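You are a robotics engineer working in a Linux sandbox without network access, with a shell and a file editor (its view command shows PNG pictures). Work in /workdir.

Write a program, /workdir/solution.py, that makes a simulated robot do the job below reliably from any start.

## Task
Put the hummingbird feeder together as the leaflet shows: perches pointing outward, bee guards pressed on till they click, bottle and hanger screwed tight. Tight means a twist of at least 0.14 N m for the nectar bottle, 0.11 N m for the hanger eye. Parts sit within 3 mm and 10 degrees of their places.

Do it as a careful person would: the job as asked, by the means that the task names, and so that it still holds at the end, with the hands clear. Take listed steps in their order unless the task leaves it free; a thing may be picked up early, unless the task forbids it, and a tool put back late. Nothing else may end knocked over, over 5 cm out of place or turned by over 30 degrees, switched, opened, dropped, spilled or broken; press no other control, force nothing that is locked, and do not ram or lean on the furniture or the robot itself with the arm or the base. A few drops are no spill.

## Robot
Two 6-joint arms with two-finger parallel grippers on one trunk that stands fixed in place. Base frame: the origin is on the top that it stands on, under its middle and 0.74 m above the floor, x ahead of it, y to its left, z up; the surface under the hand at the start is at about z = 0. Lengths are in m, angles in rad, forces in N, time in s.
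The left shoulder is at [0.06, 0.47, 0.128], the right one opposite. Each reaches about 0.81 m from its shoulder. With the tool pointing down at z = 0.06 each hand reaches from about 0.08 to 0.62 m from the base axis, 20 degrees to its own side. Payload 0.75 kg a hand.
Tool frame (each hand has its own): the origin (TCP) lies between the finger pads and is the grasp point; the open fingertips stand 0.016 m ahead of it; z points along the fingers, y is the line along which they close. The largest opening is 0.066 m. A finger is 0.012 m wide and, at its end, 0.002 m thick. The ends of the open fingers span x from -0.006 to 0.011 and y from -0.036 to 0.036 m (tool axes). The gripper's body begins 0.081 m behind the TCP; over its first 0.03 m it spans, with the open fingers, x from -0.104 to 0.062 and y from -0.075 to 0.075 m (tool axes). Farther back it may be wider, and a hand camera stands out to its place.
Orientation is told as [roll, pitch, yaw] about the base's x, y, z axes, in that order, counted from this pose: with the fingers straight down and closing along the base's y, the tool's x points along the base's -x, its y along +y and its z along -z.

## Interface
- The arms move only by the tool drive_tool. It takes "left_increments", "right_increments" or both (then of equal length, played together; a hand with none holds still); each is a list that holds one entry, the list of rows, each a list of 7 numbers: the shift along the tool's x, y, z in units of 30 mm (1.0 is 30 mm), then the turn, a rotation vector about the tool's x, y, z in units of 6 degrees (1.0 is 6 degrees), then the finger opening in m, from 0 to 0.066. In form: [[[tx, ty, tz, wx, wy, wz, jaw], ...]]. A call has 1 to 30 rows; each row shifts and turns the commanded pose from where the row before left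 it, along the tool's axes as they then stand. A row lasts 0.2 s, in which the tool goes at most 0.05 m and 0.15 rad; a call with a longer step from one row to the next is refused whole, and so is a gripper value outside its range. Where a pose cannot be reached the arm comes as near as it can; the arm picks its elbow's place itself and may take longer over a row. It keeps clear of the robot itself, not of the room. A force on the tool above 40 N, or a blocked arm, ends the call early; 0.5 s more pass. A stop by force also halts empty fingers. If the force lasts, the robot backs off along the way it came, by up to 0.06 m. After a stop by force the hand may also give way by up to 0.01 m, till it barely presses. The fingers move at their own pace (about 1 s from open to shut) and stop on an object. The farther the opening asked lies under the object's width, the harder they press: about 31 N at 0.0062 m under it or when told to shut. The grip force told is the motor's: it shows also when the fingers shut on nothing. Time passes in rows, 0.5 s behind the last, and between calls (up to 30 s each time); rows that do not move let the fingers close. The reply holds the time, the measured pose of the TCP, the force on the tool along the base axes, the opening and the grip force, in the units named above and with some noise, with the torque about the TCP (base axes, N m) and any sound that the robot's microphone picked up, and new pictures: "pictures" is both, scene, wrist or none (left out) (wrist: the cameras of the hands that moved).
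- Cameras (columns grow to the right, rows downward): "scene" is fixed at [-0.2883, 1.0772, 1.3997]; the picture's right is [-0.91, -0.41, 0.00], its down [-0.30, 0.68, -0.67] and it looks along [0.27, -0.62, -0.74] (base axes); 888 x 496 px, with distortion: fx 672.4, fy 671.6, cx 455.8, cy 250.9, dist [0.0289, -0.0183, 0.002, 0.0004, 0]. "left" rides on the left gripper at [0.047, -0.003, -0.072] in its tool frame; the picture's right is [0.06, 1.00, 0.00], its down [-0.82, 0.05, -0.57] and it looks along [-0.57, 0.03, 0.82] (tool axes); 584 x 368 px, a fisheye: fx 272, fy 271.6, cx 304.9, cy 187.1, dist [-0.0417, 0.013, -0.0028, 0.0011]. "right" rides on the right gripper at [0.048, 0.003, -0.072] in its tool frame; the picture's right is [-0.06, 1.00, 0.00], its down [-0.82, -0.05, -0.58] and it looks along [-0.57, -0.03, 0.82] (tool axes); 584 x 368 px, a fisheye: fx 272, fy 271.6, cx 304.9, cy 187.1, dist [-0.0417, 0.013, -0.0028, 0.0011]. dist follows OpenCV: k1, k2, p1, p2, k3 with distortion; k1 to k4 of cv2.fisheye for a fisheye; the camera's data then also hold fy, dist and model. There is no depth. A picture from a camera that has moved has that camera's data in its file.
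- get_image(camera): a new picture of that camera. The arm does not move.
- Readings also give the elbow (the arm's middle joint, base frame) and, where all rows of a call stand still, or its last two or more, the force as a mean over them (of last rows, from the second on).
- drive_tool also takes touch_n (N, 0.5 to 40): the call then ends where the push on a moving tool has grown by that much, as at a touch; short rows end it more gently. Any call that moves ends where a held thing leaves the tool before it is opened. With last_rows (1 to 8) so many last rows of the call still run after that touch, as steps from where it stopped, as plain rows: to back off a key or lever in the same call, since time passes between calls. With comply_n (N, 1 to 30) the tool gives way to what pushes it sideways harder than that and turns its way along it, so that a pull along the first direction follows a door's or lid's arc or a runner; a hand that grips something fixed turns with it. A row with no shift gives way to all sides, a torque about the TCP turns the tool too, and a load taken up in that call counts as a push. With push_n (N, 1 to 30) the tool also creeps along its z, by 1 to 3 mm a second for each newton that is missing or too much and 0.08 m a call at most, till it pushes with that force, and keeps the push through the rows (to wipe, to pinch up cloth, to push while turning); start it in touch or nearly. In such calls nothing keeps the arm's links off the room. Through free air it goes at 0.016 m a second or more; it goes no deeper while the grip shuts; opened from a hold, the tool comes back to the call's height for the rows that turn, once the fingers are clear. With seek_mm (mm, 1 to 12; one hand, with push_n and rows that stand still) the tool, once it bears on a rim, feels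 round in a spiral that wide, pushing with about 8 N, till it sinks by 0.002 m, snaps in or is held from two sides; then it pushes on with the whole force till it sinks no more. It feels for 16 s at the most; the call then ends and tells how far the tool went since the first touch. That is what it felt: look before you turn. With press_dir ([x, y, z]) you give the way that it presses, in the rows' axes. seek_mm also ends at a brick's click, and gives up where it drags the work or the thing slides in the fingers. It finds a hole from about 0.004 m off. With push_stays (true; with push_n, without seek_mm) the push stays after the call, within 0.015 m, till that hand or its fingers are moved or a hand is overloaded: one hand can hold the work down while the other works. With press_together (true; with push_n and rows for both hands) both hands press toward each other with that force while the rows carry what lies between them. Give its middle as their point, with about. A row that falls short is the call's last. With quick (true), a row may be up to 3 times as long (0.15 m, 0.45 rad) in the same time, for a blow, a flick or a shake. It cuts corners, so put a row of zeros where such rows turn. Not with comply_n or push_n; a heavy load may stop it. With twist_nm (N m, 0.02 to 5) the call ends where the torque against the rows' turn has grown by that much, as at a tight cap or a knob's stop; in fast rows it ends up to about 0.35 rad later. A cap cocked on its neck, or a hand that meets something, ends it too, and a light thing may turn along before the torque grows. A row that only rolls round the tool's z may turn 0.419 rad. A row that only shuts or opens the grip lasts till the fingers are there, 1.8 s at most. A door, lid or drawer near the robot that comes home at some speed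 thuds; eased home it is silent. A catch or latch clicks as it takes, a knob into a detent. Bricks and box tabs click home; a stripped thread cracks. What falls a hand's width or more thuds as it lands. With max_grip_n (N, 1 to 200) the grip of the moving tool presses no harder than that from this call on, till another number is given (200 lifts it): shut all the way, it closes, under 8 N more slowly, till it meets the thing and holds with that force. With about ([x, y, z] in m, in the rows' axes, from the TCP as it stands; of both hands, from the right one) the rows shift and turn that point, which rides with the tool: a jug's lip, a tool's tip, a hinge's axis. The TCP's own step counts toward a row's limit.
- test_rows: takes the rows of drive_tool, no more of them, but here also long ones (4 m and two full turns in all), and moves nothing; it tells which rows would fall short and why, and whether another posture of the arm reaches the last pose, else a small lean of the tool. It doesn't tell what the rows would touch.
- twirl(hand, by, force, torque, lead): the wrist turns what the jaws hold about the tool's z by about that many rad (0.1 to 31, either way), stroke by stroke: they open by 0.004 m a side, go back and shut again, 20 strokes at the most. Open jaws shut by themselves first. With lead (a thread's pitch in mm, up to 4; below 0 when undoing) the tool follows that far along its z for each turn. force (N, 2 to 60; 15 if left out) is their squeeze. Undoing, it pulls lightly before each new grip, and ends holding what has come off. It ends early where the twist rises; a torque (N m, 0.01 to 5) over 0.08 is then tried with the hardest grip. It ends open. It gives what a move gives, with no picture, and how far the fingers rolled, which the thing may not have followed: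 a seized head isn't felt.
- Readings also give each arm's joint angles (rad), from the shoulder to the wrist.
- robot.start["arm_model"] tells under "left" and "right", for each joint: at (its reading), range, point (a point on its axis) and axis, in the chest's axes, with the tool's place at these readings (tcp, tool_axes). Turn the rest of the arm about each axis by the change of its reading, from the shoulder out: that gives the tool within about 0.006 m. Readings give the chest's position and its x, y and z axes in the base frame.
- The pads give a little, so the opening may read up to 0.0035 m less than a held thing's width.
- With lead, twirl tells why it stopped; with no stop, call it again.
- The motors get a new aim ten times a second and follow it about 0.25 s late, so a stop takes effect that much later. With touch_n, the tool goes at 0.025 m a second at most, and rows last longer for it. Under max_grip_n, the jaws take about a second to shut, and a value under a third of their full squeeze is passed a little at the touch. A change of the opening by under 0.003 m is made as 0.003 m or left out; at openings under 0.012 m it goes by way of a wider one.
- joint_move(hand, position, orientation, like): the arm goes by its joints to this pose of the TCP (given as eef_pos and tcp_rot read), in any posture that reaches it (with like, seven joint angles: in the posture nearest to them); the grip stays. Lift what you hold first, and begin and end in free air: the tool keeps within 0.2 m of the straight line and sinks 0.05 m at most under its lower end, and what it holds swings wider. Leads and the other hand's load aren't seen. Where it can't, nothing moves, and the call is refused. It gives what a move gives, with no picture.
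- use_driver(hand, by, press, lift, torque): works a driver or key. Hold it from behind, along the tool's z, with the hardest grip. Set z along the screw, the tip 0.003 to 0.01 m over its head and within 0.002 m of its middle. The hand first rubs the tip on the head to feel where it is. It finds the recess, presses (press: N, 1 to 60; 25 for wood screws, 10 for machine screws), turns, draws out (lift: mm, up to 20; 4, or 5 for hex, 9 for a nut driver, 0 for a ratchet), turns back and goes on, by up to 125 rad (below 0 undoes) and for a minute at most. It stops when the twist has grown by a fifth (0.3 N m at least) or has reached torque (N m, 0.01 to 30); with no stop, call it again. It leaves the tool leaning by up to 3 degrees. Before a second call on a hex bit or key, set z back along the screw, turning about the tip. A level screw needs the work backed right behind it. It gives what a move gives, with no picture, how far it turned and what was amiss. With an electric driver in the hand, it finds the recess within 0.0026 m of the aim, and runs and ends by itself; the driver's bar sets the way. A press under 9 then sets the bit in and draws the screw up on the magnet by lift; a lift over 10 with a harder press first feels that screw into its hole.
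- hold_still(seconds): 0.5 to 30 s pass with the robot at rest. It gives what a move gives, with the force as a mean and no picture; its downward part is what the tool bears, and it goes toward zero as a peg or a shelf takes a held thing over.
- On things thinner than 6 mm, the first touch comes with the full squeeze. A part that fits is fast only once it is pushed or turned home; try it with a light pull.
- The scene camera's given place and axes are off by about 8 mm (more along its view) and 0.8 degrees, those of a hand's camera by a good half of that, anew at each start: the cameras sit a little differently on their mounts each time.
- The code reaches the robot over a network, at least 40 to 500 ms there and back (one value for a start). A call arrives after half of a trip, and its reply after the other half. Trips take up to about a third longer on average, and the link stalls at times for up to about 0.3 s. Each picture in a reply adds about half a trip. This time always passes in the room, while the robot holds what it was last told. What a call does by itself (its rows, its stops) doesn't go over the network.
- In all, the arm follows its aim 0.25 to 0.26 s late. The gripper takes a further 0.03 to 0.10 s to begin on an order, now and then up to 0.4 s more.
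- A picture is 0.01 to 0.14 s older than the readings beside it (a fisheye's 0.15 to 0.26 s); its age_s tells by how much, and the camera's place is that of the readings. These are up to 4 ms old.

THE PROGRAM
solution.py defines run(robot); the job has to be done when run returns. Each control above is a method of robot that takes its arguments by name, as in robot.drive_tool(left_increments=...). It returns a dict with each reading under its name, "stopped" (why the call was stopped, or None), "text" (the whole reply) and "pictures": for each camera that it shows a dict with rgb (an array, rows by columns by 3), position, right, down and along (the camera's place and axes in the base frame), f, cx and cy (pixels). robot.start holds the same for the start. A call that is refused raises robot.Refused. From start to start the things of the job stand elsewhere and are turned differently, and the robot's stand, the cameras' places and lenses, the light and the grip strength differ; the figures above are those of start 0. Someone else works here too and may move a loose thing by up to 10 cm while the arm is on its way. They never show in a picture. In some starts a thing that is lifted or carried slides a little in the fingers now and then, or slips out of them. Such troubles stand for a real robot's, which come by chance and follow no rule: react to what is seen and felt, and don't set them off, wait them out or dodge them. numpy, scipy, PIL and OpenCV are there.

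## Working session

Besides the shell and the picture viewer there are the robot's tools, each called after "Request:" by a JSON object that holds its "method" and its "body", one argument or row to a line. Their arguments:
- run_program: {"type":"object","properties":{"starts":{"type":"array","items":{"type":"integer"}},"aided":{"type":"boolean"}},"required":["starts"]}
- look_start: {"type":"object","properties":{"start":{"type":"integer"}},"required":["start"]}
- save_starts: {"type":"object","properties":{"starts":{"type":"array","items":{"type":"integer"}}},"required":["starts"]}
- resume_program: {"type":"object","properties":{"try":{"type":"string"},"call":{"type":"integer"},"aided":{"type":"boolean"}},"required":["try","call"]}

Start 0 reads:
time_s: 0.0
left_eef_pos: [0.3475, 0.0556, 0.2168]
left_tcp_rot: [0.021, 0.014, -0.009]
left_wrist_force: [-0.8, 1.7, -0.2]
left_wrist_torque: [-0.01, -0.02, -0.02]
left_opening: 0.0659
left_grip_force: 0.1
left_joint angles: [0.963, 0.6, 0.0, 0.721, 0.002, 1.847, 0.955]
left_elbow: [0.1849, 0.29, 0.3419]
right_eef_pos: [0.2804, -0.2162, 0.2885]
right_tcp_rot: [-0.016, 0.015, 0.004]
right_wrist_force: [-0.1, 0.3, 0.1]
right_wrist_torque: [0.01, -0.03, 0.03]
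right_opening: 0.0659
right_grip_force: 0.0
right_joint angles: [0.855, -0.045, 0.0, 1.422, 0.002, 1.787, 0.852]
right_elbow: [0.09, -0.4351, 0.43]
chest position: [0.0001, 0.0, 0.1281]
chest axes: [[1.0, 0.0, 0.0], [0.0, 1.0, 0.0], [0.0, 0.0, 1.0]]
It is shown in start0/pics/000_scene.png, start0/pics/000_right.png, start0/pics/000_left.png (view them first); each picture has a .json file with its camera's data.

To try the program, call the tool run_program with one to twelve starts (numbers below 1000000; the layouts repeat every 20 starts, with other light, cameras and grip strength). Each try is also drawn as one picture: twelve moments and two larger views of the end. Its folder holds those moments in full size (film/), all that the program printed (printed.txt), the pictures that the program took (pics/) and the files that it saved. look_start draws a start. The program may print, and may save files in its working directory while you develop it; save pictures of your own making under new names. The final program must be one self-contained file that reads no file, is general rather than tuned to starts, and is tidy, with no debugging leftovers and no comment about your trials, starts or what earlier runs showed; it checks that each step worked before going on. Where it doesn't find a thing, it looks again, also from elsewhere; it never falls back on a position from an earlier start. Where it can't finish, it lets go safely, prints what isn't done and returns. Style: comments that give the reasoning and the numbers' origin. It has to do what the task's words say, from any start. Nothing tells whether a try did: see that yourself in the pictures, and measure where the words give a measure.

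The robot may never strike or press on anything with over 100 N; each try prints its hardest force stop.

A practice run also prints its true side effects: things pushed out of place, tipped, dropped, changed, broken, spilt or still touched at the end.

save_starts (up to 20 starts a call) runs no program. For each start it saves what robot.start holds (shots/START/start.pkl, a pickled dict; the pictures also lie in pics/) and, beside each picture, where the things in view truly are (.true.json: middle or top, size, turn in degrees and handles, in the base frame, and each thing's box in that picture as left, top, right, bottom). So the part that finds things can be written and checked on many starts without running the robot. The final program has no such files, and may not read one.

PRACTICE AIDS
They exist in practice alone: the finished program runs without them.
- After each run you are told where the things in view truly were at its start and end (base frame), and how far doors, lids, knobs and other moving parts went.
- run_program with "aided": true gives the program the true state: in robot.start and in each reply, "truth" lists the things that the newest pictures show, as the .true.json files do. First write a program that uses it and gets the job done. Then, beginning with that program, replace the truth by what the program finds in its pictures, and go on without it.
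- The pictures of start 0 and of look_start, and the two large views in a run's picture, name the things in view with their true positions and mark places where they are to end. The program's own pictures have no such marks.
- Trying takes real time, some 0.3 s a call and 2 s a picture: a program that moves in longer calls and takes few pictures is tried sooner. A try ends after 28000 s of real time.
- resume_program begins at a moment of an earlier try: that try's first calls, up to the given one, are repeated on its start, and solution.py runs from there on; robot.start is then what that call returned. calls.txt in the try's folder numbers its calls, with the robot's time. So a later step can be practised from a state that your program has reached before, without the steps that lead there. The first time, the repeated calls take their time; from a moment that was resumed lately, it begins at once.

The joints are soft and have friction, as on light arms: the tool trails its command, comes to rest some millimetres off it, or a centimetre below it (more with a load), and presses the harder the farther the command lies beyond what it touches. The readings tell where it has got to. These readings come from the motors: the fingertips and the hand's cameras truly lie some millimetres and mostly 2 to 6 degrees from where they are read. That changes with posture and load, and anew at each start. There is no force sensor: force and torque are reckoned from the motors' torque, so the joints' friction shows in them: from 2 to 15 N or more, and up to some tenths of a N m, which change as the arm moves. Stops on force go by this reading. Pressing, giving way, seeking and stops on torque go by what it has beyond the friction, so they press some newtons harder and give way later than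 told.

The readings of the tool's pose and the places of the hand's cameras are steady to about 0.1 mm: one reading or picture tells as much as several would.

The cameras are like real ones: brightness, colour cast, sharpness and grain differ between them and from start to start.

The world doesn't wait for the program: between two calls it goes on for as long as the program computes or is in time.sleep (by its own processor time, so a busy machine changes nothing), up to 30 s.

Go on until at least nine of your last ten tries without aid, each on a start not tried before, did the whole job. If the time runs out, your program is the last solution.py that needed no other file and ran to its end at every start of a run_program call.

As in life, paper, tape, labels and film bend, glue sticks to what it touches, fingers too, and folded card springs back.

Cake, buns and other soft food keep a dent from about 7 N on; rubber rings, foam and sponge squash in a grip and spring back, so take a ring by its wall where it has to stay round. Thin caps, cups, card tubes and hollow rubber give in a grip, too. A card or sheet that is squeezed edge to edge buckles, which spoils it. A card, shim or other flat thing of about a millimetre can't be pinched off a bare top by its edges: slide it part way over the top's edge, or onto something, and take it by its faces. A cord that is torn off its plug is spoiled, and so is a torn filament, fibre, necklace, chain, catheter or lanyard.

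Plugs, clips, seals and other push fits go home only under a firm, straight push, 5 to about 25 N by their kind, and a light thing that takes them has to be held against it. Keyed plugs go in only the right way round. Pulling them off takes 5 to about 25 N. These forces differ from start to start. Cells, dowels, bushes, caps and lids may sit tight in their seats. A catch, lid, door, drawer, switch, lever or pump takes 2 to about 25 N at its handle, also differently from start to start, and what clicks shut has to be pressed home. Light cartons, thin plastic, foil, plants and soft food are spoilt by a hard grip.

```bash
cd /workdir; ls -laR . | head -50; cat start0/pics/*.json; nproc; free -g; python3 -V
```

```text
.:
total 16
drwxr-xr-x  4 agent agent 4096 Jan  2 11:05 .
drwxr-xr-x 22 root  root  4096 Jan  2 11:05 ..
drwxr-xr-x  2 agent agent 4096 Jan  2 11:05 pics
drwxr-xr-x  3 agent agent 4096 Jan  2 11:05 start0

./pics:
total 8
drwxr-xr-x 2 agent agent 4096 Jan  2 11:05 .
drwxr-xr-x 4 agent agent 4096 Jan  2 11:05 ..

./start0:
total 12
drwxr-xr-x 3 agent agent 4096 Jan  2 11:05 .
drwxr-xr-x 4 agent agent 4096 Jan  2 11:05 ..
drwxr-xr-x 2 agent agent 4096 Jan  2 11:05 pics

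./start0/pics:
total 1300
drwxr-xr-x 2 agent agent   4096 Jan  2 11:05 .
drwxr-xr-x 3 agent agent   4096 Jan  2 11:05 ..
-rw-r--r-- 1 agent agent    273 Jan  1  1970 000_left.json
-rw-r--r-- 1 agent agent 261350 Jan  1  1970 000_left.png
-rw-r--r-- 1 agent agent    277 Jan  1  1970 000_right.json
-rw-r--r-- 1 agent agent 336593 Jan  1  1970 000_right.png
-rw-r--r-- 1 agent agent    277 Jan  1  1970 000_scene.json
-rw-r--r-- 1 agent agent 708557 Jan  1  1970 000_scene.png
{"position": [0.3007, 0.0515, 0.289], "right": [-0.0516, 0.9985, 0.0221], "down": [0.8257, 0.0302, 0.5633], "along": [0.5618, 0.0473, -0.8259], "f": 272.0, "cx": 304.9, "cy": 187.1, "fy": 271.6, "dist": [-0.0417, 0.013, -0.0028, 0.0011], "model": "fisheye", "age_s": 0.209}{"position": [0.2344, -0.2134, 0.3598], "right": [0.0564, 0.9983, -0.0152], "down": [0.8258, -0.0381, 0.5627], "along": [0.5611, -0.0443, -0.8266], "f": 272.0, "cx": 304.9, "cy": 187.1, "fy": 271.6, "dist": [-0.0417, 0.013, -0.0028, 0.0011], "model": "fisheye", "age_s": 0.219}{"position": [-0.2883, 1.0772, 1.3997], "right": [-0.9137, -0.4064, 0.0], "down": [-0.3005, 0.6756, -0.6733], "along": [0.2736, -0.6152, -0.7394], "f": 672.4, "cx": 455.8, "cy": 250.9, "fy": 671.6, "dist": [0.0289, -0.0183, 0.002, 0.0004, 0], "model": "radial", "age_s": 0.105}2
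               total        used        free      shared  buff/cache   available
Mem:               3           0           3           0           0           3
Swap:              0           0           0
Python 3.13.15
```

View /workdir/start0/pics/000_scene.png

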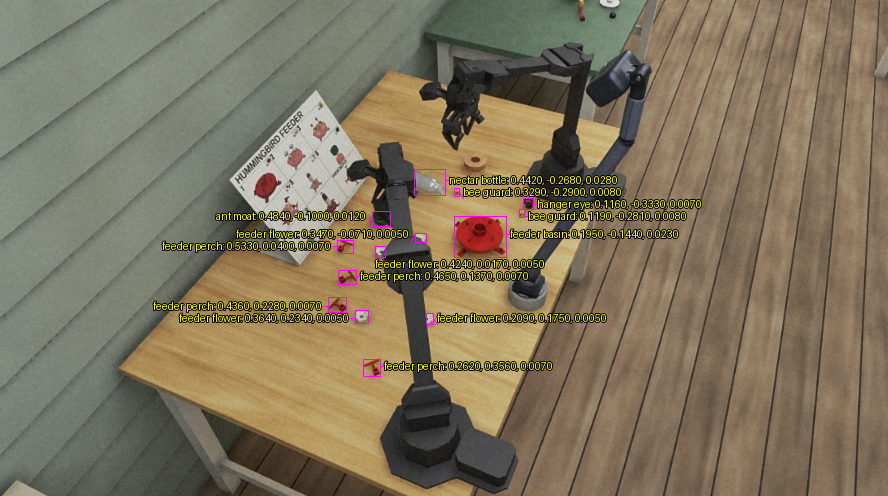

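View /workdir/start0/pics/000_right.png

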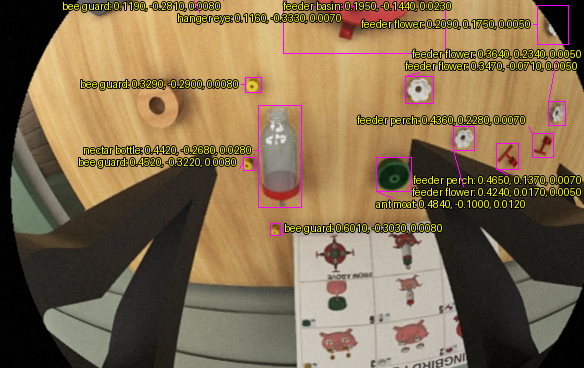

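View /workdir/start0/pics/000_left.png

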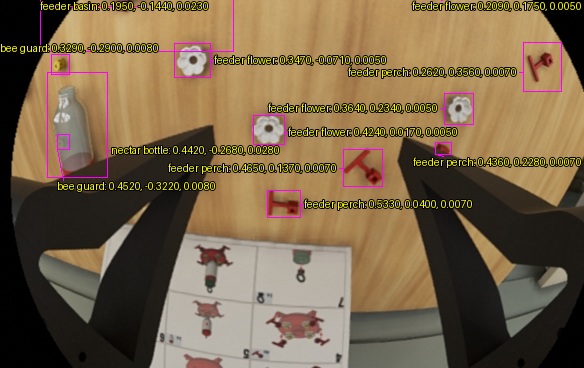

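Request:
{"method": "save_starts", "body": {
  "starts": [0,1,2,3,4,5,6,7,8,9,10,11,12,13,14,15,16,17,18,19]
}}

```text
shots/0: start.pkl, pics/000_scene.true.json, pics/000_right.true.json, pics/000_left.true.json
shots/1: start.pkl, pics/000_scene.true.json, pics/000_right.true.json, pics/000_left.true.json
shots/2: start.pkl, pics/000_scene.true.json, pics/000_right.true.json, pics/000_left.true.json
shots/3: start.pkl, pics/000_scene.true.json, pics/000_right.true.json, pics/000_left.true.json
shots/4: start.pkl, pics/000_scene.true.json, pics/000_right.true.json, pics/000_left.true.json
shots/5: start.pkl, pics/000_scene.true.json, pics/000_right.true.json, pics/000_left.true.json
shots/6: start.pkl, pics/000_scene.true.json, pics/000_right.true.json, pics/000_left.true.json
shots/7: start.pkl, pics/000_scene.true.json, pics/000_right.true.json, pics/000_left.true.json
shots/8: start.pkl, pics/000_scene.true.json, pics/000_right.true.json, pics/000_left.true.json
shots/9: start.pkl, pics/000_scene.true.json, pics/000_right.true.json, pics/000_left.true.json
shots/10: start.pkl, pics/000_scene.true.json, pics/000_right.true.json, pics/000_left.true.json
shots/11: start.pkl, pics/000_scene.true.json, pics/000_right.true.json, pics/000_left.true.json
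shots/12: start.pkl, pics/000_scene.true.json, pics/000_right.true.json, pics/000_left.true.json
shots/13: start.pkl, pics/000_scene.true.json, pics/000_right.true.json, pics/000_left.true.json
shots/14: start.pkl, pics/000_scene.true.json, pics/000_right.true.json, pics/000_left.true.json
shots/15: start.pkl, pics/000_scene.true.json, pics/000_right.true.json, pics/000_left.true.json
shots/16: start.pkl, pics/000_scene.true.json, pics/000_right.true.json, pics/000_left.true.json
shots/17: start.pkl, pics/000_scene.true.json, pics/000_right.true.json, pics/000_left.true.json
shots/18: start.pkl, pics/000_scene.true.json, pics/000_right.true.json, pics/000_left.true.json
shots/19: start.pkl, pics/000_scene.true.json, pics/000_right.true.json, pics/000_left.true.json
```

```bash
cd /workdir; ls -la shots/0 shots/0/pics; cat shots/0/pics/000_scene.true.json; echo; cat shots/0/pics/000_right.true.json; python3 -c "
import pickle
d=pickle.load(open('shots/0/start.pkl','rb'))
for k,v in d.items():
    if k=='pictures':
        for c,p in v.items():
            print(c,{kk:(vv.shape if hasattr(vv,'shape') and kk=='rgb' else vv) for kk,vv in p.items()})
    else: print(k,repr(v))
"; pip list 2>/dev/null
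```

```text
shots/0:
total 2568
drwxr-xr-x  3 agent agent    4096 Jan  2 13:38 .
drwxr-xr-x 22 agent agent    4096 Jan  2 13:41 ..
drwxr-xr-x  2 agent agent    4096 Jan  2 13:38 pics
-rw-r--r--  1 agent agent 2615786 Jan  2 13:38 start.pkl

shots/0/pics:
total 1316
drwxr-xr-x 2 agent agent   4096 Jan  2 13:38 .
drwxr-xr-x 3 agent agent   4096 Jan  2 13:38 ..
-rw-r--r-- 1 agent agent    273 Jan  1  1970 000_left.json
-rw-r--r-- 1 agent agent 250487 Jan  1  1970 000_left.png
-rw-r--r-- 1 agent agent   2641 Jan  1  1970 000_left.true.json
-rw-r--r-- 1 agent agent    277 Jan  1  1970 000_right.json
-rw-r--r-- 1 agent agent 329871 Jan  1  1970 000_right.png
-rw-r--r-- 1 agent agent   2707 Jan  1  1970 000_right.true.json
-rw-r--r-- 1 agent agent    277 Jan  1  1970 000_scene.json
-rw-r--r-- 1 agent agent 728145 Jan  1  1970 000_scene.png
-rw-r--r-- 1 agent agent   2714 Jan  1  1970 000_scene.true.json
{"time_s": 0.0, "things": [{"name": "feeder basin", "centre": [0.195, -0.144, 0.023], "size": [0.176, 0.176, 0.046], "yaw": 163.0, "tilt": 0, "foot_top_z": [0.0, 0.046], "box": [454, 216, 506, 257]}, {"name": "feeder flower", "centre": [0.347, -0.071, 0.005], "size": [0.033, 0.033, 0.01], "yaw": -111.0, "tilt": 0, "foot_top_z": [0.0, 0.01], "box": [415, 233, 426, 242]}, {"name": "feeder perch", "centre": [0.436, 0.228, 0.007], "size": [0.04, 0.042, 0.013], "yaw": -11.0, "tilt": 0, "foot_top_z": [0.0, 0.013], "box": [328, 297, 346, 312]}, {"name": "feeder flower", "centre": [0.364, 0.234, 0.005], "size": [0.033, 0.033, 0.01], "yaw": -50.0, "tilt": 0, "foot_top_z": [0.0, 0.01], "box": [355, 310, 368, 323]}, {"name": "feeder perch", "centre": [0.262, 0.356, 0.007], "size": [0.04, 0.042, 0.013], "yaw": -40.0, "tilt": 0, "foot_top_z": [0.0, 0.013], "box": [363, 359, 380, 376]}, {"name":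 "feeder flower", "centre": [0.209, 0.175, 0.005], "size": [0.033, 0.033, 0.01], "yaw": 164.0, "tilt": 0, "foot_top_z": [0.0, 0.01], "box": [426, 313, 433, 324]}, {"name": "feeder perch", "centre": [0.465, 0.137, 0.007], "size": [0.04, 0.042, 0.013], "yaw": -123.0, "tilt": 0, "foot_top_z": [0.0, 0.013], "box": [338, 270, 356, 284]}, {"name": "feeder flower", "centre": [0.424, 0.017, 0.005], "size": [0.033, 0.033, 0.01], "yaw": -174.0, "tilt": 0, "foot_top_z": [0.0, 0.01], "box": [375, 246, 385, 257]}, {"name": "feeder perch", "centre": [0.533, 0.04, 0.007], "size": [0.04, 0.042, 0.013], "yaw": -91.0, "tilt": 0, "foot_top_z": [0.0, 0.013], "box": [337, 240, 353, 253]}, {"name": "ant moat", "centre": [0.484, -0.1, 0.012], "size": [0.055, 0.055, 0.024], "yaw": 99.0, "tilt": 0, "foot_top_z": [0.0, 0.024], "box": [372, 211, 390, 226]}, {"name": "bee guard", "centre": [0.452, -0.322, 0.008], "size": [0.016, 0.016, 0.015], "yaw": -113.0, "tilt": 0, "foot_top_z": [0.0, 0.015]}, {"name": "bee guard", "centre": [0.329, -0.29, 0.008], "size": [0.016, 0.016, 0.015], "yaw": -17.0, "tilt": 0, "foot_top_z": [0.0, 0.015], "box": [454, 188, 459, 196]}, {"name": "bee guard", "centre": [0.119, -0.281, 0.008], "size": [0.016, 0.016, 0.015], "yaw": -77.0, "tilt": 0, "foot_top_z": [0.0, 0.015], "box": [519, 209, 524, 217]}, {"name": "bee guard", "centre": [0.601, -0.303, 0.008], "size": [0.016, 0.016, 0.015], "yaw": -107.0, "tilt": 0, "foot_top_z": [0.0, 0.015]}, {"name": "nectar bottle", "centre": [0.442, -0.268, 0.028], "size": [0.058, 0.058, 0.164], "yaw": -101.0, "tilt": 88, "foot_top_z": [-0.011, 0.067], "box": [414, 169, 445, 195]}, {"name": "hanger eye", "centre": [0.116, -0.333, 0.007], "size": [0.033, 0.021, 0.043], "yaw": 25.0, "tilt": 100, "foot_top_z": [-0.007, 0.021], "box": [523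, 198, 533, 209]}]}
{"time_s": 0.0, "things": [{"name": "feeder basin", "centre": [0.195, -0.144, 0.023], "size": [0.176, 0.176, 0.046], "yaw": 163.0, "tilt": 0, "foot_top_z": [0.0, 0.046], "box": [283, -89, 445, 53]}, {"name": "feeder flower", "centre": [0.347, -0.071, 0.005], "size": [0.033, 0.033, 0.01], "yaw": -111.0, "tilt": 0, "foot_top_z": [0.0, 0.01], "box": [405, 76, 433, 103]}, {"name": "feeder perch", "centre": [0.436, 0.228, 0.007], "size": [0.04, 0.042, 0.013], "yaw": -11.0, "tilt": 0, "foot_top_z": [0.0, 0.013], "box": [532, 133, 553, 157]}, {"name": "feeder flower", "centre": [0.364, 0.234, 0.005], "size": [0.033, 0.033, 0.01], "yaw": -50.0, "tilt": 0, "foot_top_z": [0.0, 0.01], "box": [548, 101, 565, 125]}, {"name": "feeder perch", "centre": [0.262, 0.356, 0.007], "size": [0.04, 0.042, 0.013], "yaw": -40.0, "tilt": 0, "foot_top_z": [0.0, 0.013]}, {"name": "feeder flower", "centre": [0.209, 0.175, 0.005], "size": [0.033, 0.033, 0.01], "yaw": 164.0, "tilt": 0, "foot_top_z": [0.0, 0.01], "box": [537, 5, 568, 44]}, {"name": "feeder perch", "centre": [0.465, 0.137, 0.007], "size": [0.04, 0.042, 0.013], "yaw": -123.0, "tilt": 0, "foot_top_z": [0.0, 0.013], "box": [496, 143, 518, 169]}, {"name": "feeder flower", "centre": [0.424, 0.017, 0.005], "size": [0.033, 0.033, 0.01], "yaw": -174.0, "tilt": 0, "foot_top_z": [0.0, 0.01], "box": [453, 126, 474, 150]}, {"name": "feeder perch", "centre": [0.533, 0.04, 0.007], "size": [0.04, 0.042, 0.013], "yaw": -91.0, "tilt": 0, "foot_top_z": [0.0, 0.013]}, {"name": "ant moat", "centre": [0.484, -0.1, 0.012], "size": [0.055, 0.055, 0.024], "yaw": 99.0, "tilt": 0, "foot_top_z": [0.0, 0.024], "box": [376, 157, 411, 191]}, {"name": "bee guard", "centre": [0.452, -0.322, 0.008], "size": [0.016, 0.016, 0.015], "yaw": -113.0, "tilt":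 0, "foot_top_z": [0.0, 0.015], "box": [243, 157, 254, 170]}, {"name": "bee guard", "centre": [0.329, -0.29, 0.008], "size": [0.016, 0.016, 0.015], "yaw": -17.0, "tilt": 0, "foot_top_z": [0.0, 0.015], "box": [245, 77, 261, 92]}, {"name": "bee guard", "centre": [0.119, -0.281, 0.008], "size": [0.016, 0.016, 0.015], "yaw": -77.0, "tilt": 0, "foot_top_z": [0.0, 0.015], "box": [227, -76, 249, -60]}, {"name": "bee guard", "centre": [0.601, -0.303, 0.008], "size": [0.016, 0.016, 0.015], "yaw": -107.0, "tilt": 0, "foot_top_z": [0.0, 0.015], "box": [270, 223, 280, 235]}, {"name": "nectar bottle", "centre": [0.442, -0.268, 0.028], "size": [0.058, 0.058, 0.164], "yaw": -101.0, "tilt": 88, "foot_top_z": [-0.011, 0.067], "box": [258, 105, 301, 207]}, {"name": "hanger eye", "centre": [0.116, -0.333, 0.007], "size": [0.033, 0.021, 0.043], "yaw": 25.0, "tilt": 100, "foot_top_z": [-0.007, 0.021], "box": [177, -78, 222, -41]}]}stopped None
text 'time_s: 0.0\nleft_eef_pos: [0.3475, 0.0556, 0.2168]\nleft_tcp_rot: [0.021, 0.014, -0.009]\nleft_wrist_force: [-0.8, 1.7, -0.2]\nleft_wrist_torque: [-0.01, -0.02, -0.02]\nleft_opening: 0.0659\nleft_grip_force: 0.1\nleft_joint angles: [0.963, 0.6, 0.0, 0.721, 0.002, 1.847, 0.955]\nleft_elbow: [0.1849, 0.29, 0.3419]\nright_eef_pos: [0.2804, -0.2162, 0.2885]\nright_tcp_rot: [-0.016, 0.015, 0.004]\nright_wrist_force: [-0.1, 0.3, 0.1]\nright_wrist_torque: [0.01, -0.03, 0.03]\nright_opening: 0.0659\nright_grip_force: 0.0\nright_joint angles: [0.855, -0.045, 0.0, 1.422, 0.002, 1.787, 0.852]\nright_elbow: [0.09, -0.4351, 0.43]\nchest position: [0.0001, 0.0, 0.1281]\nchest axes: [[1.0, 0.0, 0.0], [0.0, 1.0, 0.0], [0.0, 0.0, 1.0]]'
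time_s 0.0
left_eef_pos [0.3475, 0.0556, 0.2168]
left_tcp_rot [0.021, 0.014, -0.009]
left_wrist_force [-0.8, 1.7, -0.2]
left_wrist_torque [-0.01, -0.02, -0.02]
left_opening 0.0659
left_grip_force 0.1
left_joint angles [0.963, 0.6, 0.0, 0.721, 0.002, 1.847, 0.955]
left_elbow [0.1849, 0.29, 0.3419]
right_eef_pos [0.2804, -0.2162, 0.2885]
right_tcp_rot [-0.016, 0.015, 0.004]
right_wrist_force [-0.1, 0.3, 0.1]
right_wrist_torque [0.01, -0.03, 0.03]
right_opening 0.0659
right_grip_force 0.0
right_joint angles [0.855, -0.045, 0.0, 1.422, 0.002, 1.787, 0.852]
right_elbow [0.09, -0.4351, 0.43]
chest position [0.0001, 0.0, 0.1281]
chest axes [[1.0, 0.0, 0.0], [0.0, 1.0, 0.0], [0.0, 0.0, 1.0]]
scene {'position': array([-0.2883,  1.0772,  1.3997]), 'right': array([-0.9137, -0.4064,  0.    ]), 'down': array([-0.3005,  0.6756, -0.6733]), 'along': array([ 0.2736, -0.6152, -0.7394]), 'f': 672.4, 'cx': 455.8, 'cy': 250.9, 'fy': 671.6, 'dist': array([ 0.0289, -0.0183,  0.002 ,  0.0004,  0.    ]), 'model': 'radial', 'age_s': 0.105, 'rgb': (496, 888, 3)}
right {'position': array([ 0.2344, -0.2134,  0.3598]), 'right': array([ 0.0564,  0.9983, -0.0152]), 'down': array([ 0.8258, -0.0381,  0.5627]), 'along': array([ 0.5611, -0.0443, -0.8266]), 'f': 272.0, 'cx': 304.9, 'cy': 187.1, 'fy': 271.6, 'dist': array([-0.0417,  0.013 , -0.0028,  0.0011]), 'model': 'fisheye', 'age_s': 0.219, 'rgb': (368, 584, 3)}
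left {'position': array([0.3007, 0.0515, 0.289 ]), 'right': array([-0.0516,  0.9985,  0.0221]), 'down': array([0.8257, 0.0302, 0.5633]), 'along': array([ 0.5618,  0.0473, -0.8259]), 'f': 272.0, 'cx': 304.9, 'cy': 187.1, 'fy': 271.6, 'dist': array([-0.0417,  0.013 , -0.0028,  0.0011]), 'model': 'fisheye', 'age_s': 0.209, 'rgb': (368, 584, 3)}
arm_model {'left': {'at': [0.96429, 0.60004, 0.0, 0.72012, 0.00105, 1.84673, 0.95539], 'range': [[-3.05433, 3.05433], [-1.81514, 1.22173], [0.0, 0.0], [0.03491, 3.10669], [-3.05433, 3.05433], [-1.8326, 2.19911], [-3.05433, 3.05433]], 'point': [[0.06, 0.47, -0.048], [0.06, 0.47, 0.0], [0.06, 0.47, 0.0], [0.1846, 0.2904, 0.214], [0.295, 0.1312, 0.2636], [0.3503, 0.0516, 0.2884], [0.3487, 0.0538, 0.1837]], 'axis': [[0.0, 0.0, -1.0], [0.8216, 0.5701, 0.0], [0.0, 0.0, 0.0], [0.8216, 0.5701, 0.0], [-0.5523, 0.7959, -0.2479], [0.8218, 0.5698, -0.0011], [0.0153, -0.0202, 0.9997]], 'slides': [False, False, False, False, False, False, False], 'tcp': [0.3473, 0.0557, 0.0887], 'tool_axes': [[-0.9999, 0.0082, 0.0147], [0.0085, 0.9998, 0.0201], [-0.0145, 0.0202, -0.9997]]}, 'right': {'at': [0.85469, -0.04451, 0.0, 1.42157, 0.00192, 1.78687, 0.85155], 'range': [[-3.05433, 3.05433], [-1.81514, 1.22173], [0.0, 0.0], [0.03491, 3.10669], [-3.05433, 3.05433], [-1.8326, 2.19911], [-3.05433, 3.05433]], 'point': [[0.06, -0.47, -0.048], [0.06, -0.47, 0.0], [0.06, -0.47, 0.0], [0.0903, -0.4352, 0.3024], [0.2191, -0.2871, 0.3409], [0.2835, -0.2131, 0.3601], [0.2818, -0.2147, 0.2554]], 'axis': [[0.0, 0.0, 1.0], [-0.7544, 0.6564, 0.0], [0.0, 0.0, 0.0], [-0.7544, 0.6564, 0.0], [0.6441, 0.7403, 0.1925], [-0.7546, 0.6561, 0.0019], [-0.0162, -0.0156, -0.9997]], 'slides': [False, False, False, False, False, False, False], 'tcp': [0.2804, -0.2162, 0.1604], 'tool_axes':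 [[-0.9999, -0.0028, 0.0154], [-0.003, 0.9999, -0.0156], [-0.0154, -0.0156, -0.9998]]}}
```

```bash
cd /workdir; python3 -c "
import cv2, scipy, numpy, PIL; print(cv2.__version__, scipy.__version__, numpy.__version__, PIL.__version__)
try:
    import matplotlib; print('mpl')
except Exception as e: print(e)
import numpy as np
ims=[cv2.imread(f'shots/{i}/pics/000_scene.png') for i in range(20)]
print([i.shape for i in ims])
for k in range(0,20,4):
    a=[cv2.resize(i,(888,496)) for i in ims[k:k+4]]
    cv2.imwrite(f'pics/scenes{k}.png',np.vstack([np.hstack(a[:2]),np.hstack(a[2:])]))
"
python3 -c "
import json
for i in range(20):
    d=json.load(open(f'/workdir/shots/{i}/pics/000_scene.true.json'))
    print(i, json.load(open(f'/workdir/shots/{i}/pics/000_scene.json'))['position'])
    for t in sorted(d['things'],key=lambda t:t['name']):
        print('   ',t['name'],t['centre'],t['size'],t['yaw'],t['tilt'],[k for k in t if k not in ('name','centre','size','yaw','tilt','foot_top_z','box')])
" | head -120
```

```text
4.12.0 1.16.1 2.3.5 12.3.0
No module named 'matplotlib'
[(496, 888, 3), (496, 888, 3), (496, 888, 3), (496, 888, 3), (496, 888, 3), (496, 888, 3), (496, 888, 3), (496, 888, 3), (496, 888, 3), (496, 888, 3), (496, 888, 3), (496, 888, 3), (496, 888, 3), (496, 888, 3), (496, 888, 3), (496, 888, 3), (496, 888, 3), (496, 888, 3), (496, 888, 3), (496, 888, 3)]
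0 [-0.2883, 1.0772, 1.3997]
    ant moat [0.484, -0.1, 0.012] [0.055, 0.055, 0.024] 99.0 0 []
    bee guard [0.452, -0.322, 0.008] [0.016, 0.016, 0.015] -113.0 0 []
    bee guard [0.329, -0.29, 0.008] [0.016, 0.016, 0.015] -17.0 0 []
    bee guard [0.119, -0.281, 0.008] [0.016, 0.016, 0.015] -77.0 0 []
    bee guard [0.601, -0.303, 0.008] [0.016, 0.016, 0.015] -107.0 0 []
    feeder basin [0.195, -0.144, 0.023] [0.176, 0.176, 0.046] 163.0 0 []
    feeder flower [0.347, -0.071, 0.005] [0.033, 0.033, 0.01] -111.0 0 []
    feeder flower [0.364, 0.234, 0.005] [0.033, 0.033, 0.01] -50.0 0 []
    feeder flower [0.209, 0.175, 0.005] [0.033, 0.033, 0.01] 164.0 0 []
    feeder flower [0.424, 0.017, 0.005] [0.033, 0.033, 0.01] -174.0 0 []
    feeder perch [0.436, 0.228, 0.007] [0.04, 0.042, 0.013] -11.0 0 []
    feeder perch [0.262, 0.356, 0.007] [0.04, 0.042, 0.013] -40.0 0 []
    feeder perch [0.465, 0.137, 0.007] [0.04, 0.042, 0.013] -123.0 0 []
    feeder perch [0.533, 0.04, 0.007] [0.04, 0.042, 0.013] -91.0 0 []
    hanger eye [0.116, -0.333, 0.007] [0.033, 0.021, 0.043] 25.0 100 []
    nectar bottle [0.442, -0.268, 0.028] [0.058, 0.058, 0.164] -101.0 88 []
1 [0.1549, -0.7708, 0.6401]
    ant moat [0.406, -0.187, 0.012] [0.055, 0.055, 0.024] -69.0 0 []
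    bee guard [0.445, -0.301, 0.008] [0.016, 0.016, 0.015] -177.0 0 []
    bee guard [0.471, -0.086, 0.008] [0.016, 0.016, 0.015] -141.0 0 []
    bee guard [0.327, -0.079, 0.008] [0.016, 0.016, 0.015] 33.0 0 []
    bee guard [0.608, -0.238, 0.008] [0.016, 0.016, 0.015] -133.0 0 []
    feeder basin [0.363, 0.059, 0.023] [0.176, 0.176, 0.046] -4.0 0 []
    feeder flower [0.348, 0.358, 0.005] [0.033, 0.033, 0.01] -146.0 0 []
    feeder flower [0.27, 0.231, 0.005] [0.033, 0.033, 0.01] 33.0 0 []
    feeder flower [0.409, -0.114, 0.005] [0.033, 0.033, 0.01] -7.0 0 []
    feeder flower [0.218, 0.128, 0.005] [0.033, 0.033, 0.01] -43.0 0 []
    feeder perch [0.474, 0.23, 0.007] [0.04, 0.042, 0.013] -147.0 0 []
    feeder perch [0.221, 0.419, 0.007] [0.04, 0.042, 0.013] 115.0 0 []
    feeder perch [0.591, 0.309, 0.007] [0.04, 0.042, 0.013] -138.0 0 []
    feeder perch [0.506, 0.088, 0.007] [0.04, 0.042, 0.013] 71.0 0 []
    hanger eye [0.507, -0.381, 0.007] [0.033, 0.021, 0.043] -149.0 100 []
    nectar bottle [0.271, -0.229, 0.028] [0.058, 0.058, 0.164] -97.0 88 []
2 [0.1439, -0.9036, 0.3502]
    ant moat [0.474, -0.404, 0.012] [0.055, 0.055, 0.024] 18.0 0 []
    bee guard [0.423, -0.178, 0.008] [0.016, 0.016, 0.015] 165.0 0 []
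    bee guard [0.227, -0.231, 0.008] [0.016, 0.016, 0.015] -166.0 0 []
    bee guard [0.231, -0.073, 0.008] [0.016, 0.016, 0.015] -78.0 0 []
    bee guard [0.124, -0.242, 0.008] [0.016, 0.016, 0.015] -167.0 0 []
    feeder basin [0.265, 0.068, 0.023] [0.176, 0.176, 0.046] 12.0 0 []
    feeder flower [0.106, 0.322, 0.005] [0.033, 0.033, 0.01] 57.0 0 []
    feeder flower [0.418, 0.041, 0.005] [0.033, 0.033, 0.01] 166.0 0 []
    feeder flower [0.243, 0.289, 0.005] [0.033, 0.033, 0.01] -28.0 0 []
    feeder flower [0.326, 0.355, 0.005] [0.033, 0.033, 0.01] -63.0 0 []
    feeder perch [0.392, 0.272, 0.007] [0.04, 0.042, 0.013] -68.0 0 []
    feeder perch [0.556, 0.002, 0.007] [0.04, 0.042, 0.013] 35.0 0 []
    feeder perch [0.417, 0.119, 0.007] [0.04, 0.042, 0.013] 137.0 0 []
    feeder perch [0.398, 0.372, 0.007] [0.04, 0.042, 0.013] -143.0 0 []
    hanger eye [0.442, -0.031, 0.007] [0.033, 0.021, 0.043] -54.0 100 []
    nectar bottle [0.539, -0.24, 0.028] [0.058, 0.058, 0.164] -15.0 88 []
3 [0.1348, -0.2718, 1.061]
    ant moat [0.425, -0.355, 0.012] [0.055, 0.055, 0.024] -97.0 0 []
    bee guard [0.463, -0.165, 0.008] [0.016, 0.016, 0.015] 74.0 0 []
    bee guard [0.346, -0.259, 0.008] [0.016, 0.016, 0.015] -55.0 0 []
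    bee guard [0.373, -0.189, 0.008] [0.016, 0.016, 0.015] 141.0 0 []
    bee guard [0.526, -0.189, 0.008] [0.016, 0.016, 0.015] -7.0 0 []
    feeder basin [0.4, -0.017, 0.023] [0.176, 0.176, 0.046] -60.0 0 []
    feeder flower [0.163, 0.347, 0.005] [0.033, 0.033, 0.01] -106.0 0 []
    feeder flower [0.241, 0.117, 0.005] [0.033, 0.033, 0.01] 150.0 0 []
    feeder flower [0.356, 0.337, 0.005] [0.033, 0.033, 0.01] 54.0 0 []
    feeder flower [0.423, 0.311, 0.005] [0.033, 0.033, 0.01] -34.0 0 []
    feeder perch [0.279, 0.271, 0.007] [0.04, 0.042, 0.013] 69.0 0 []
    feeder perch [0.505, 0.347, 0.007] [0.04, 0.042, 0.013] 87.0 0 []
    feeder perch [0.379, 0.241, 0.007] [0.04, 0.042, 0.013] 11.0 0 []
    feeder perch [0.427, 0.149, 0.007] [0.04, 0.042, 0.013] 55.0 0 []
    hanger eye [0.458, -0.268, 0.007] [0.033, 0.021, 0.043] -9.0 100 []
    nectar bottle [0.234, -0.156, 0.028] [0.058, 0.058, 0.164] 75.0 88 []
4 [-0.0563, -0.0103, 1.1418]
    ant moat [0.387, -0.166, 0.012] [0.055, 0.055, 0.024] -132.0 0 []
    bee guard [0.429, -0.279, 0.008] [0.016, 0.016, 0.015] 79.0 0 []
    bee guard [0.269, -0.398, 0.008] [0.016, 0.016, 0.015] -116.0 0 []
    bee guard [0.493, -0.261, 0.008] [0.016, 0.016, 0.015] 152.0 0 []
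    bee guard [0.313, -0.133, 0.008] [0.016, 0.016, 0.015] 172.0 0 []
    feeder basin [0.112, -0.189, 0.023] [0.176, 0.176, 0.046] 65.0 0 []
    feeder flower [0.345, 0.203, 0.005] [0.033, 0.033, 0.01] -76.0 0 []
    feeder flower [0.189, 0.003, 0.005] [0.033, 0.033, 0.01] 180.0 0 []
    feeder flower [0.349, -0.04, 0.005] [0.033, 0.033, 0.01] 13.0 0 []
    feeder flower [0.218, 0.214, 0.005] [0.033, 0.033, 0.01] 23.0 0 []
    feeder perch [0.346, 0.073, 0.007] [0.04, 0.042, 0.013] -70.0 0 []
    feeder perch [0.152, 0.234, 0.007] [0.04, 0.042, 0.013] 83.0 0 []
    feeder perch [0.416, -0.019, 0.007] [0.04, 0.042, 0.013] 111.0 0 []
    feeder perch [0.116, 0.161, 0.007] [0.04, 0.042, 0.013] -33.0 0 []
    hanger eye [0.457, -0.35, 0.007] [0.033, 0.021, 0.043] -37.0 100 []
    nectar bottle [0.442, -0.466, 0.028] [0.058, 0.058, 0.164] 52.0 88 []
5 [-0.3706, 0.3963, 0.7149]
    ant moat [0.509, -0.042, 0.012] [0.055, 0.055, 0.024] 142.0 0 []
    bee guard [0.174, -0.118, 0.008] [0.016, 0.016, 0.015] -20.0 0 []
    bee guard [0.212, -0.077, 0.008] [0.016, 0.016, 0.015] 18.0 0 []
    bee guard [0.112, -0.231, 0.008] [0.016, 0.016, 0.015] 179.0 0 []
    bee guard [0.504, -0.367, 0.008] [0.016, 0.016, 0.015] 172.0 0 []
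    feeder basin [0.354, -0.061, 0.023] [0.176, 0.176, 0.046] -83.0 0 []
    feeder flower [0.44, 0.265, 0.005] [0.033, 0.033, 0.01] -47.0 0 []
    feeder flower [0.459, 0.078, 0.005] [0.033, 0.033, 0.01] -164.0 0 []
    feeder flower [0.2, -0.197, 0.005] [0.033, 0.033, 0.01] 87.0 0 []
    feeder flower [0.114, 0.232, 0.005] [0.033, 0.033, 0.01] 40.0 0 []
    feeder perch [0.186, 0.152, 0.007] [0.04, 0.042, 0.013] -81.0 0 []
    feeder perch [0.154, 0.018, 0.007] [0.04, 0.042, 0.013] -65.0 0 []
    feeder perch [0.293, 0.176, 0.007] [0.04, 0.042, 0.013] -112.0 0 []
    feeder perch [0.456, 0.146, 0.007] [0.04, 0.042, 0.013] -175.0 0 []
    hanger eye [0.41, -0.208, 0.007] [0.033, 0.021, 0.043] -97.0 100 []
    nectar bottle [0.37, -0.54, 0.028] [0.058, 0.058, 0.164] -99.0 88 []
6 [-0.3348, -0.6041, 0.4111]
    ant moat [0.214, -0.107, 0.012] [0.055, 0.055, 0.024] 57.0 0 []
    bee guard [0.207, -0.379, 0.008] [0.016, 0.016, 0.015] 30.0 0 []
    bee guard [0.215, -0.178, 0.008] [0.016, 0.016, 0.015] 22.0 0 []
    bee guard [0.459, -0.139, 0.008] [0.016, 0.016, 0.015] -41.0 0 []
    bee guard [0.345, -0.049, 0.008] [0.016, 0.016, 0.015] -177.0 0 []
    feeder basin [0.303, 0.067, 0.023] [0.176, 0.176, 0.046] -87.0 0 []
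    feeder flower [0.125, 0.108, 0.005] [0.033, 0.033, 0.01] -80.0 0 []
    feeder flower [0.23, 0.333, 0.005] [0.033, 0.033, 0.01] 19.0 0 []
    feeder flower [0.463, -0.01, 0.005] [0.033, 0.033, 0.01] 136.0 0 []
    feeder flower [0.214, 0.427, 0.005] [0.033, 0.033, 0.01] 78.0 0 []
    feeder perch [0.219, 0.233, 0.007] [0.04, 0.042, 0.013] 59.0 0 []
    feeder perch [0.375, 0.37, 0.007] [0.04, 0.042, 0.013] -33.0 0 []
    feeder perch [0.474, 0.083, 0.007] [0.04, 0.042, 0.013] 68.0 0 []
    feeder perch [0.468, 0.191, 0.007] [0.04, 0.042, 0.013] 41.0 0 []
    hanger eye [0.453, -0.274, 0.007] [0.033, 0.021, 0.043] -115.0 100 []
    nectar bottle [0.36, -0.224, 0.028] [0.058, 0.058, 0.164] 177.0 88 []
7 [0.0632, -0.915, 0.4785]Traceback (most recent call last):
  File "<string>", line 7, in <module>
    print('   ',t['name'],t['centre'],t['size'],t['yaw'],t['tilt'],[k for k in t if k not in ('name','centre','size','yaw','tilt','foot_top_z','box')])
    ~~~~~^^^^^^^^^^^^^^^^^^^^^^^^^^^^^^^^^^^^^^^^^^^^^^^^^^^^^^^^^^^^^^^^^^^^^^^^^^^^^^^^^^^^^^^^^^^^^^^^^^^^^^^^^^^^^^^^^^^^^^^^^^^^^^^^^^^^^^^^^^^^^^
BrokenPipeError: [Errno 32] Broken pipe
```

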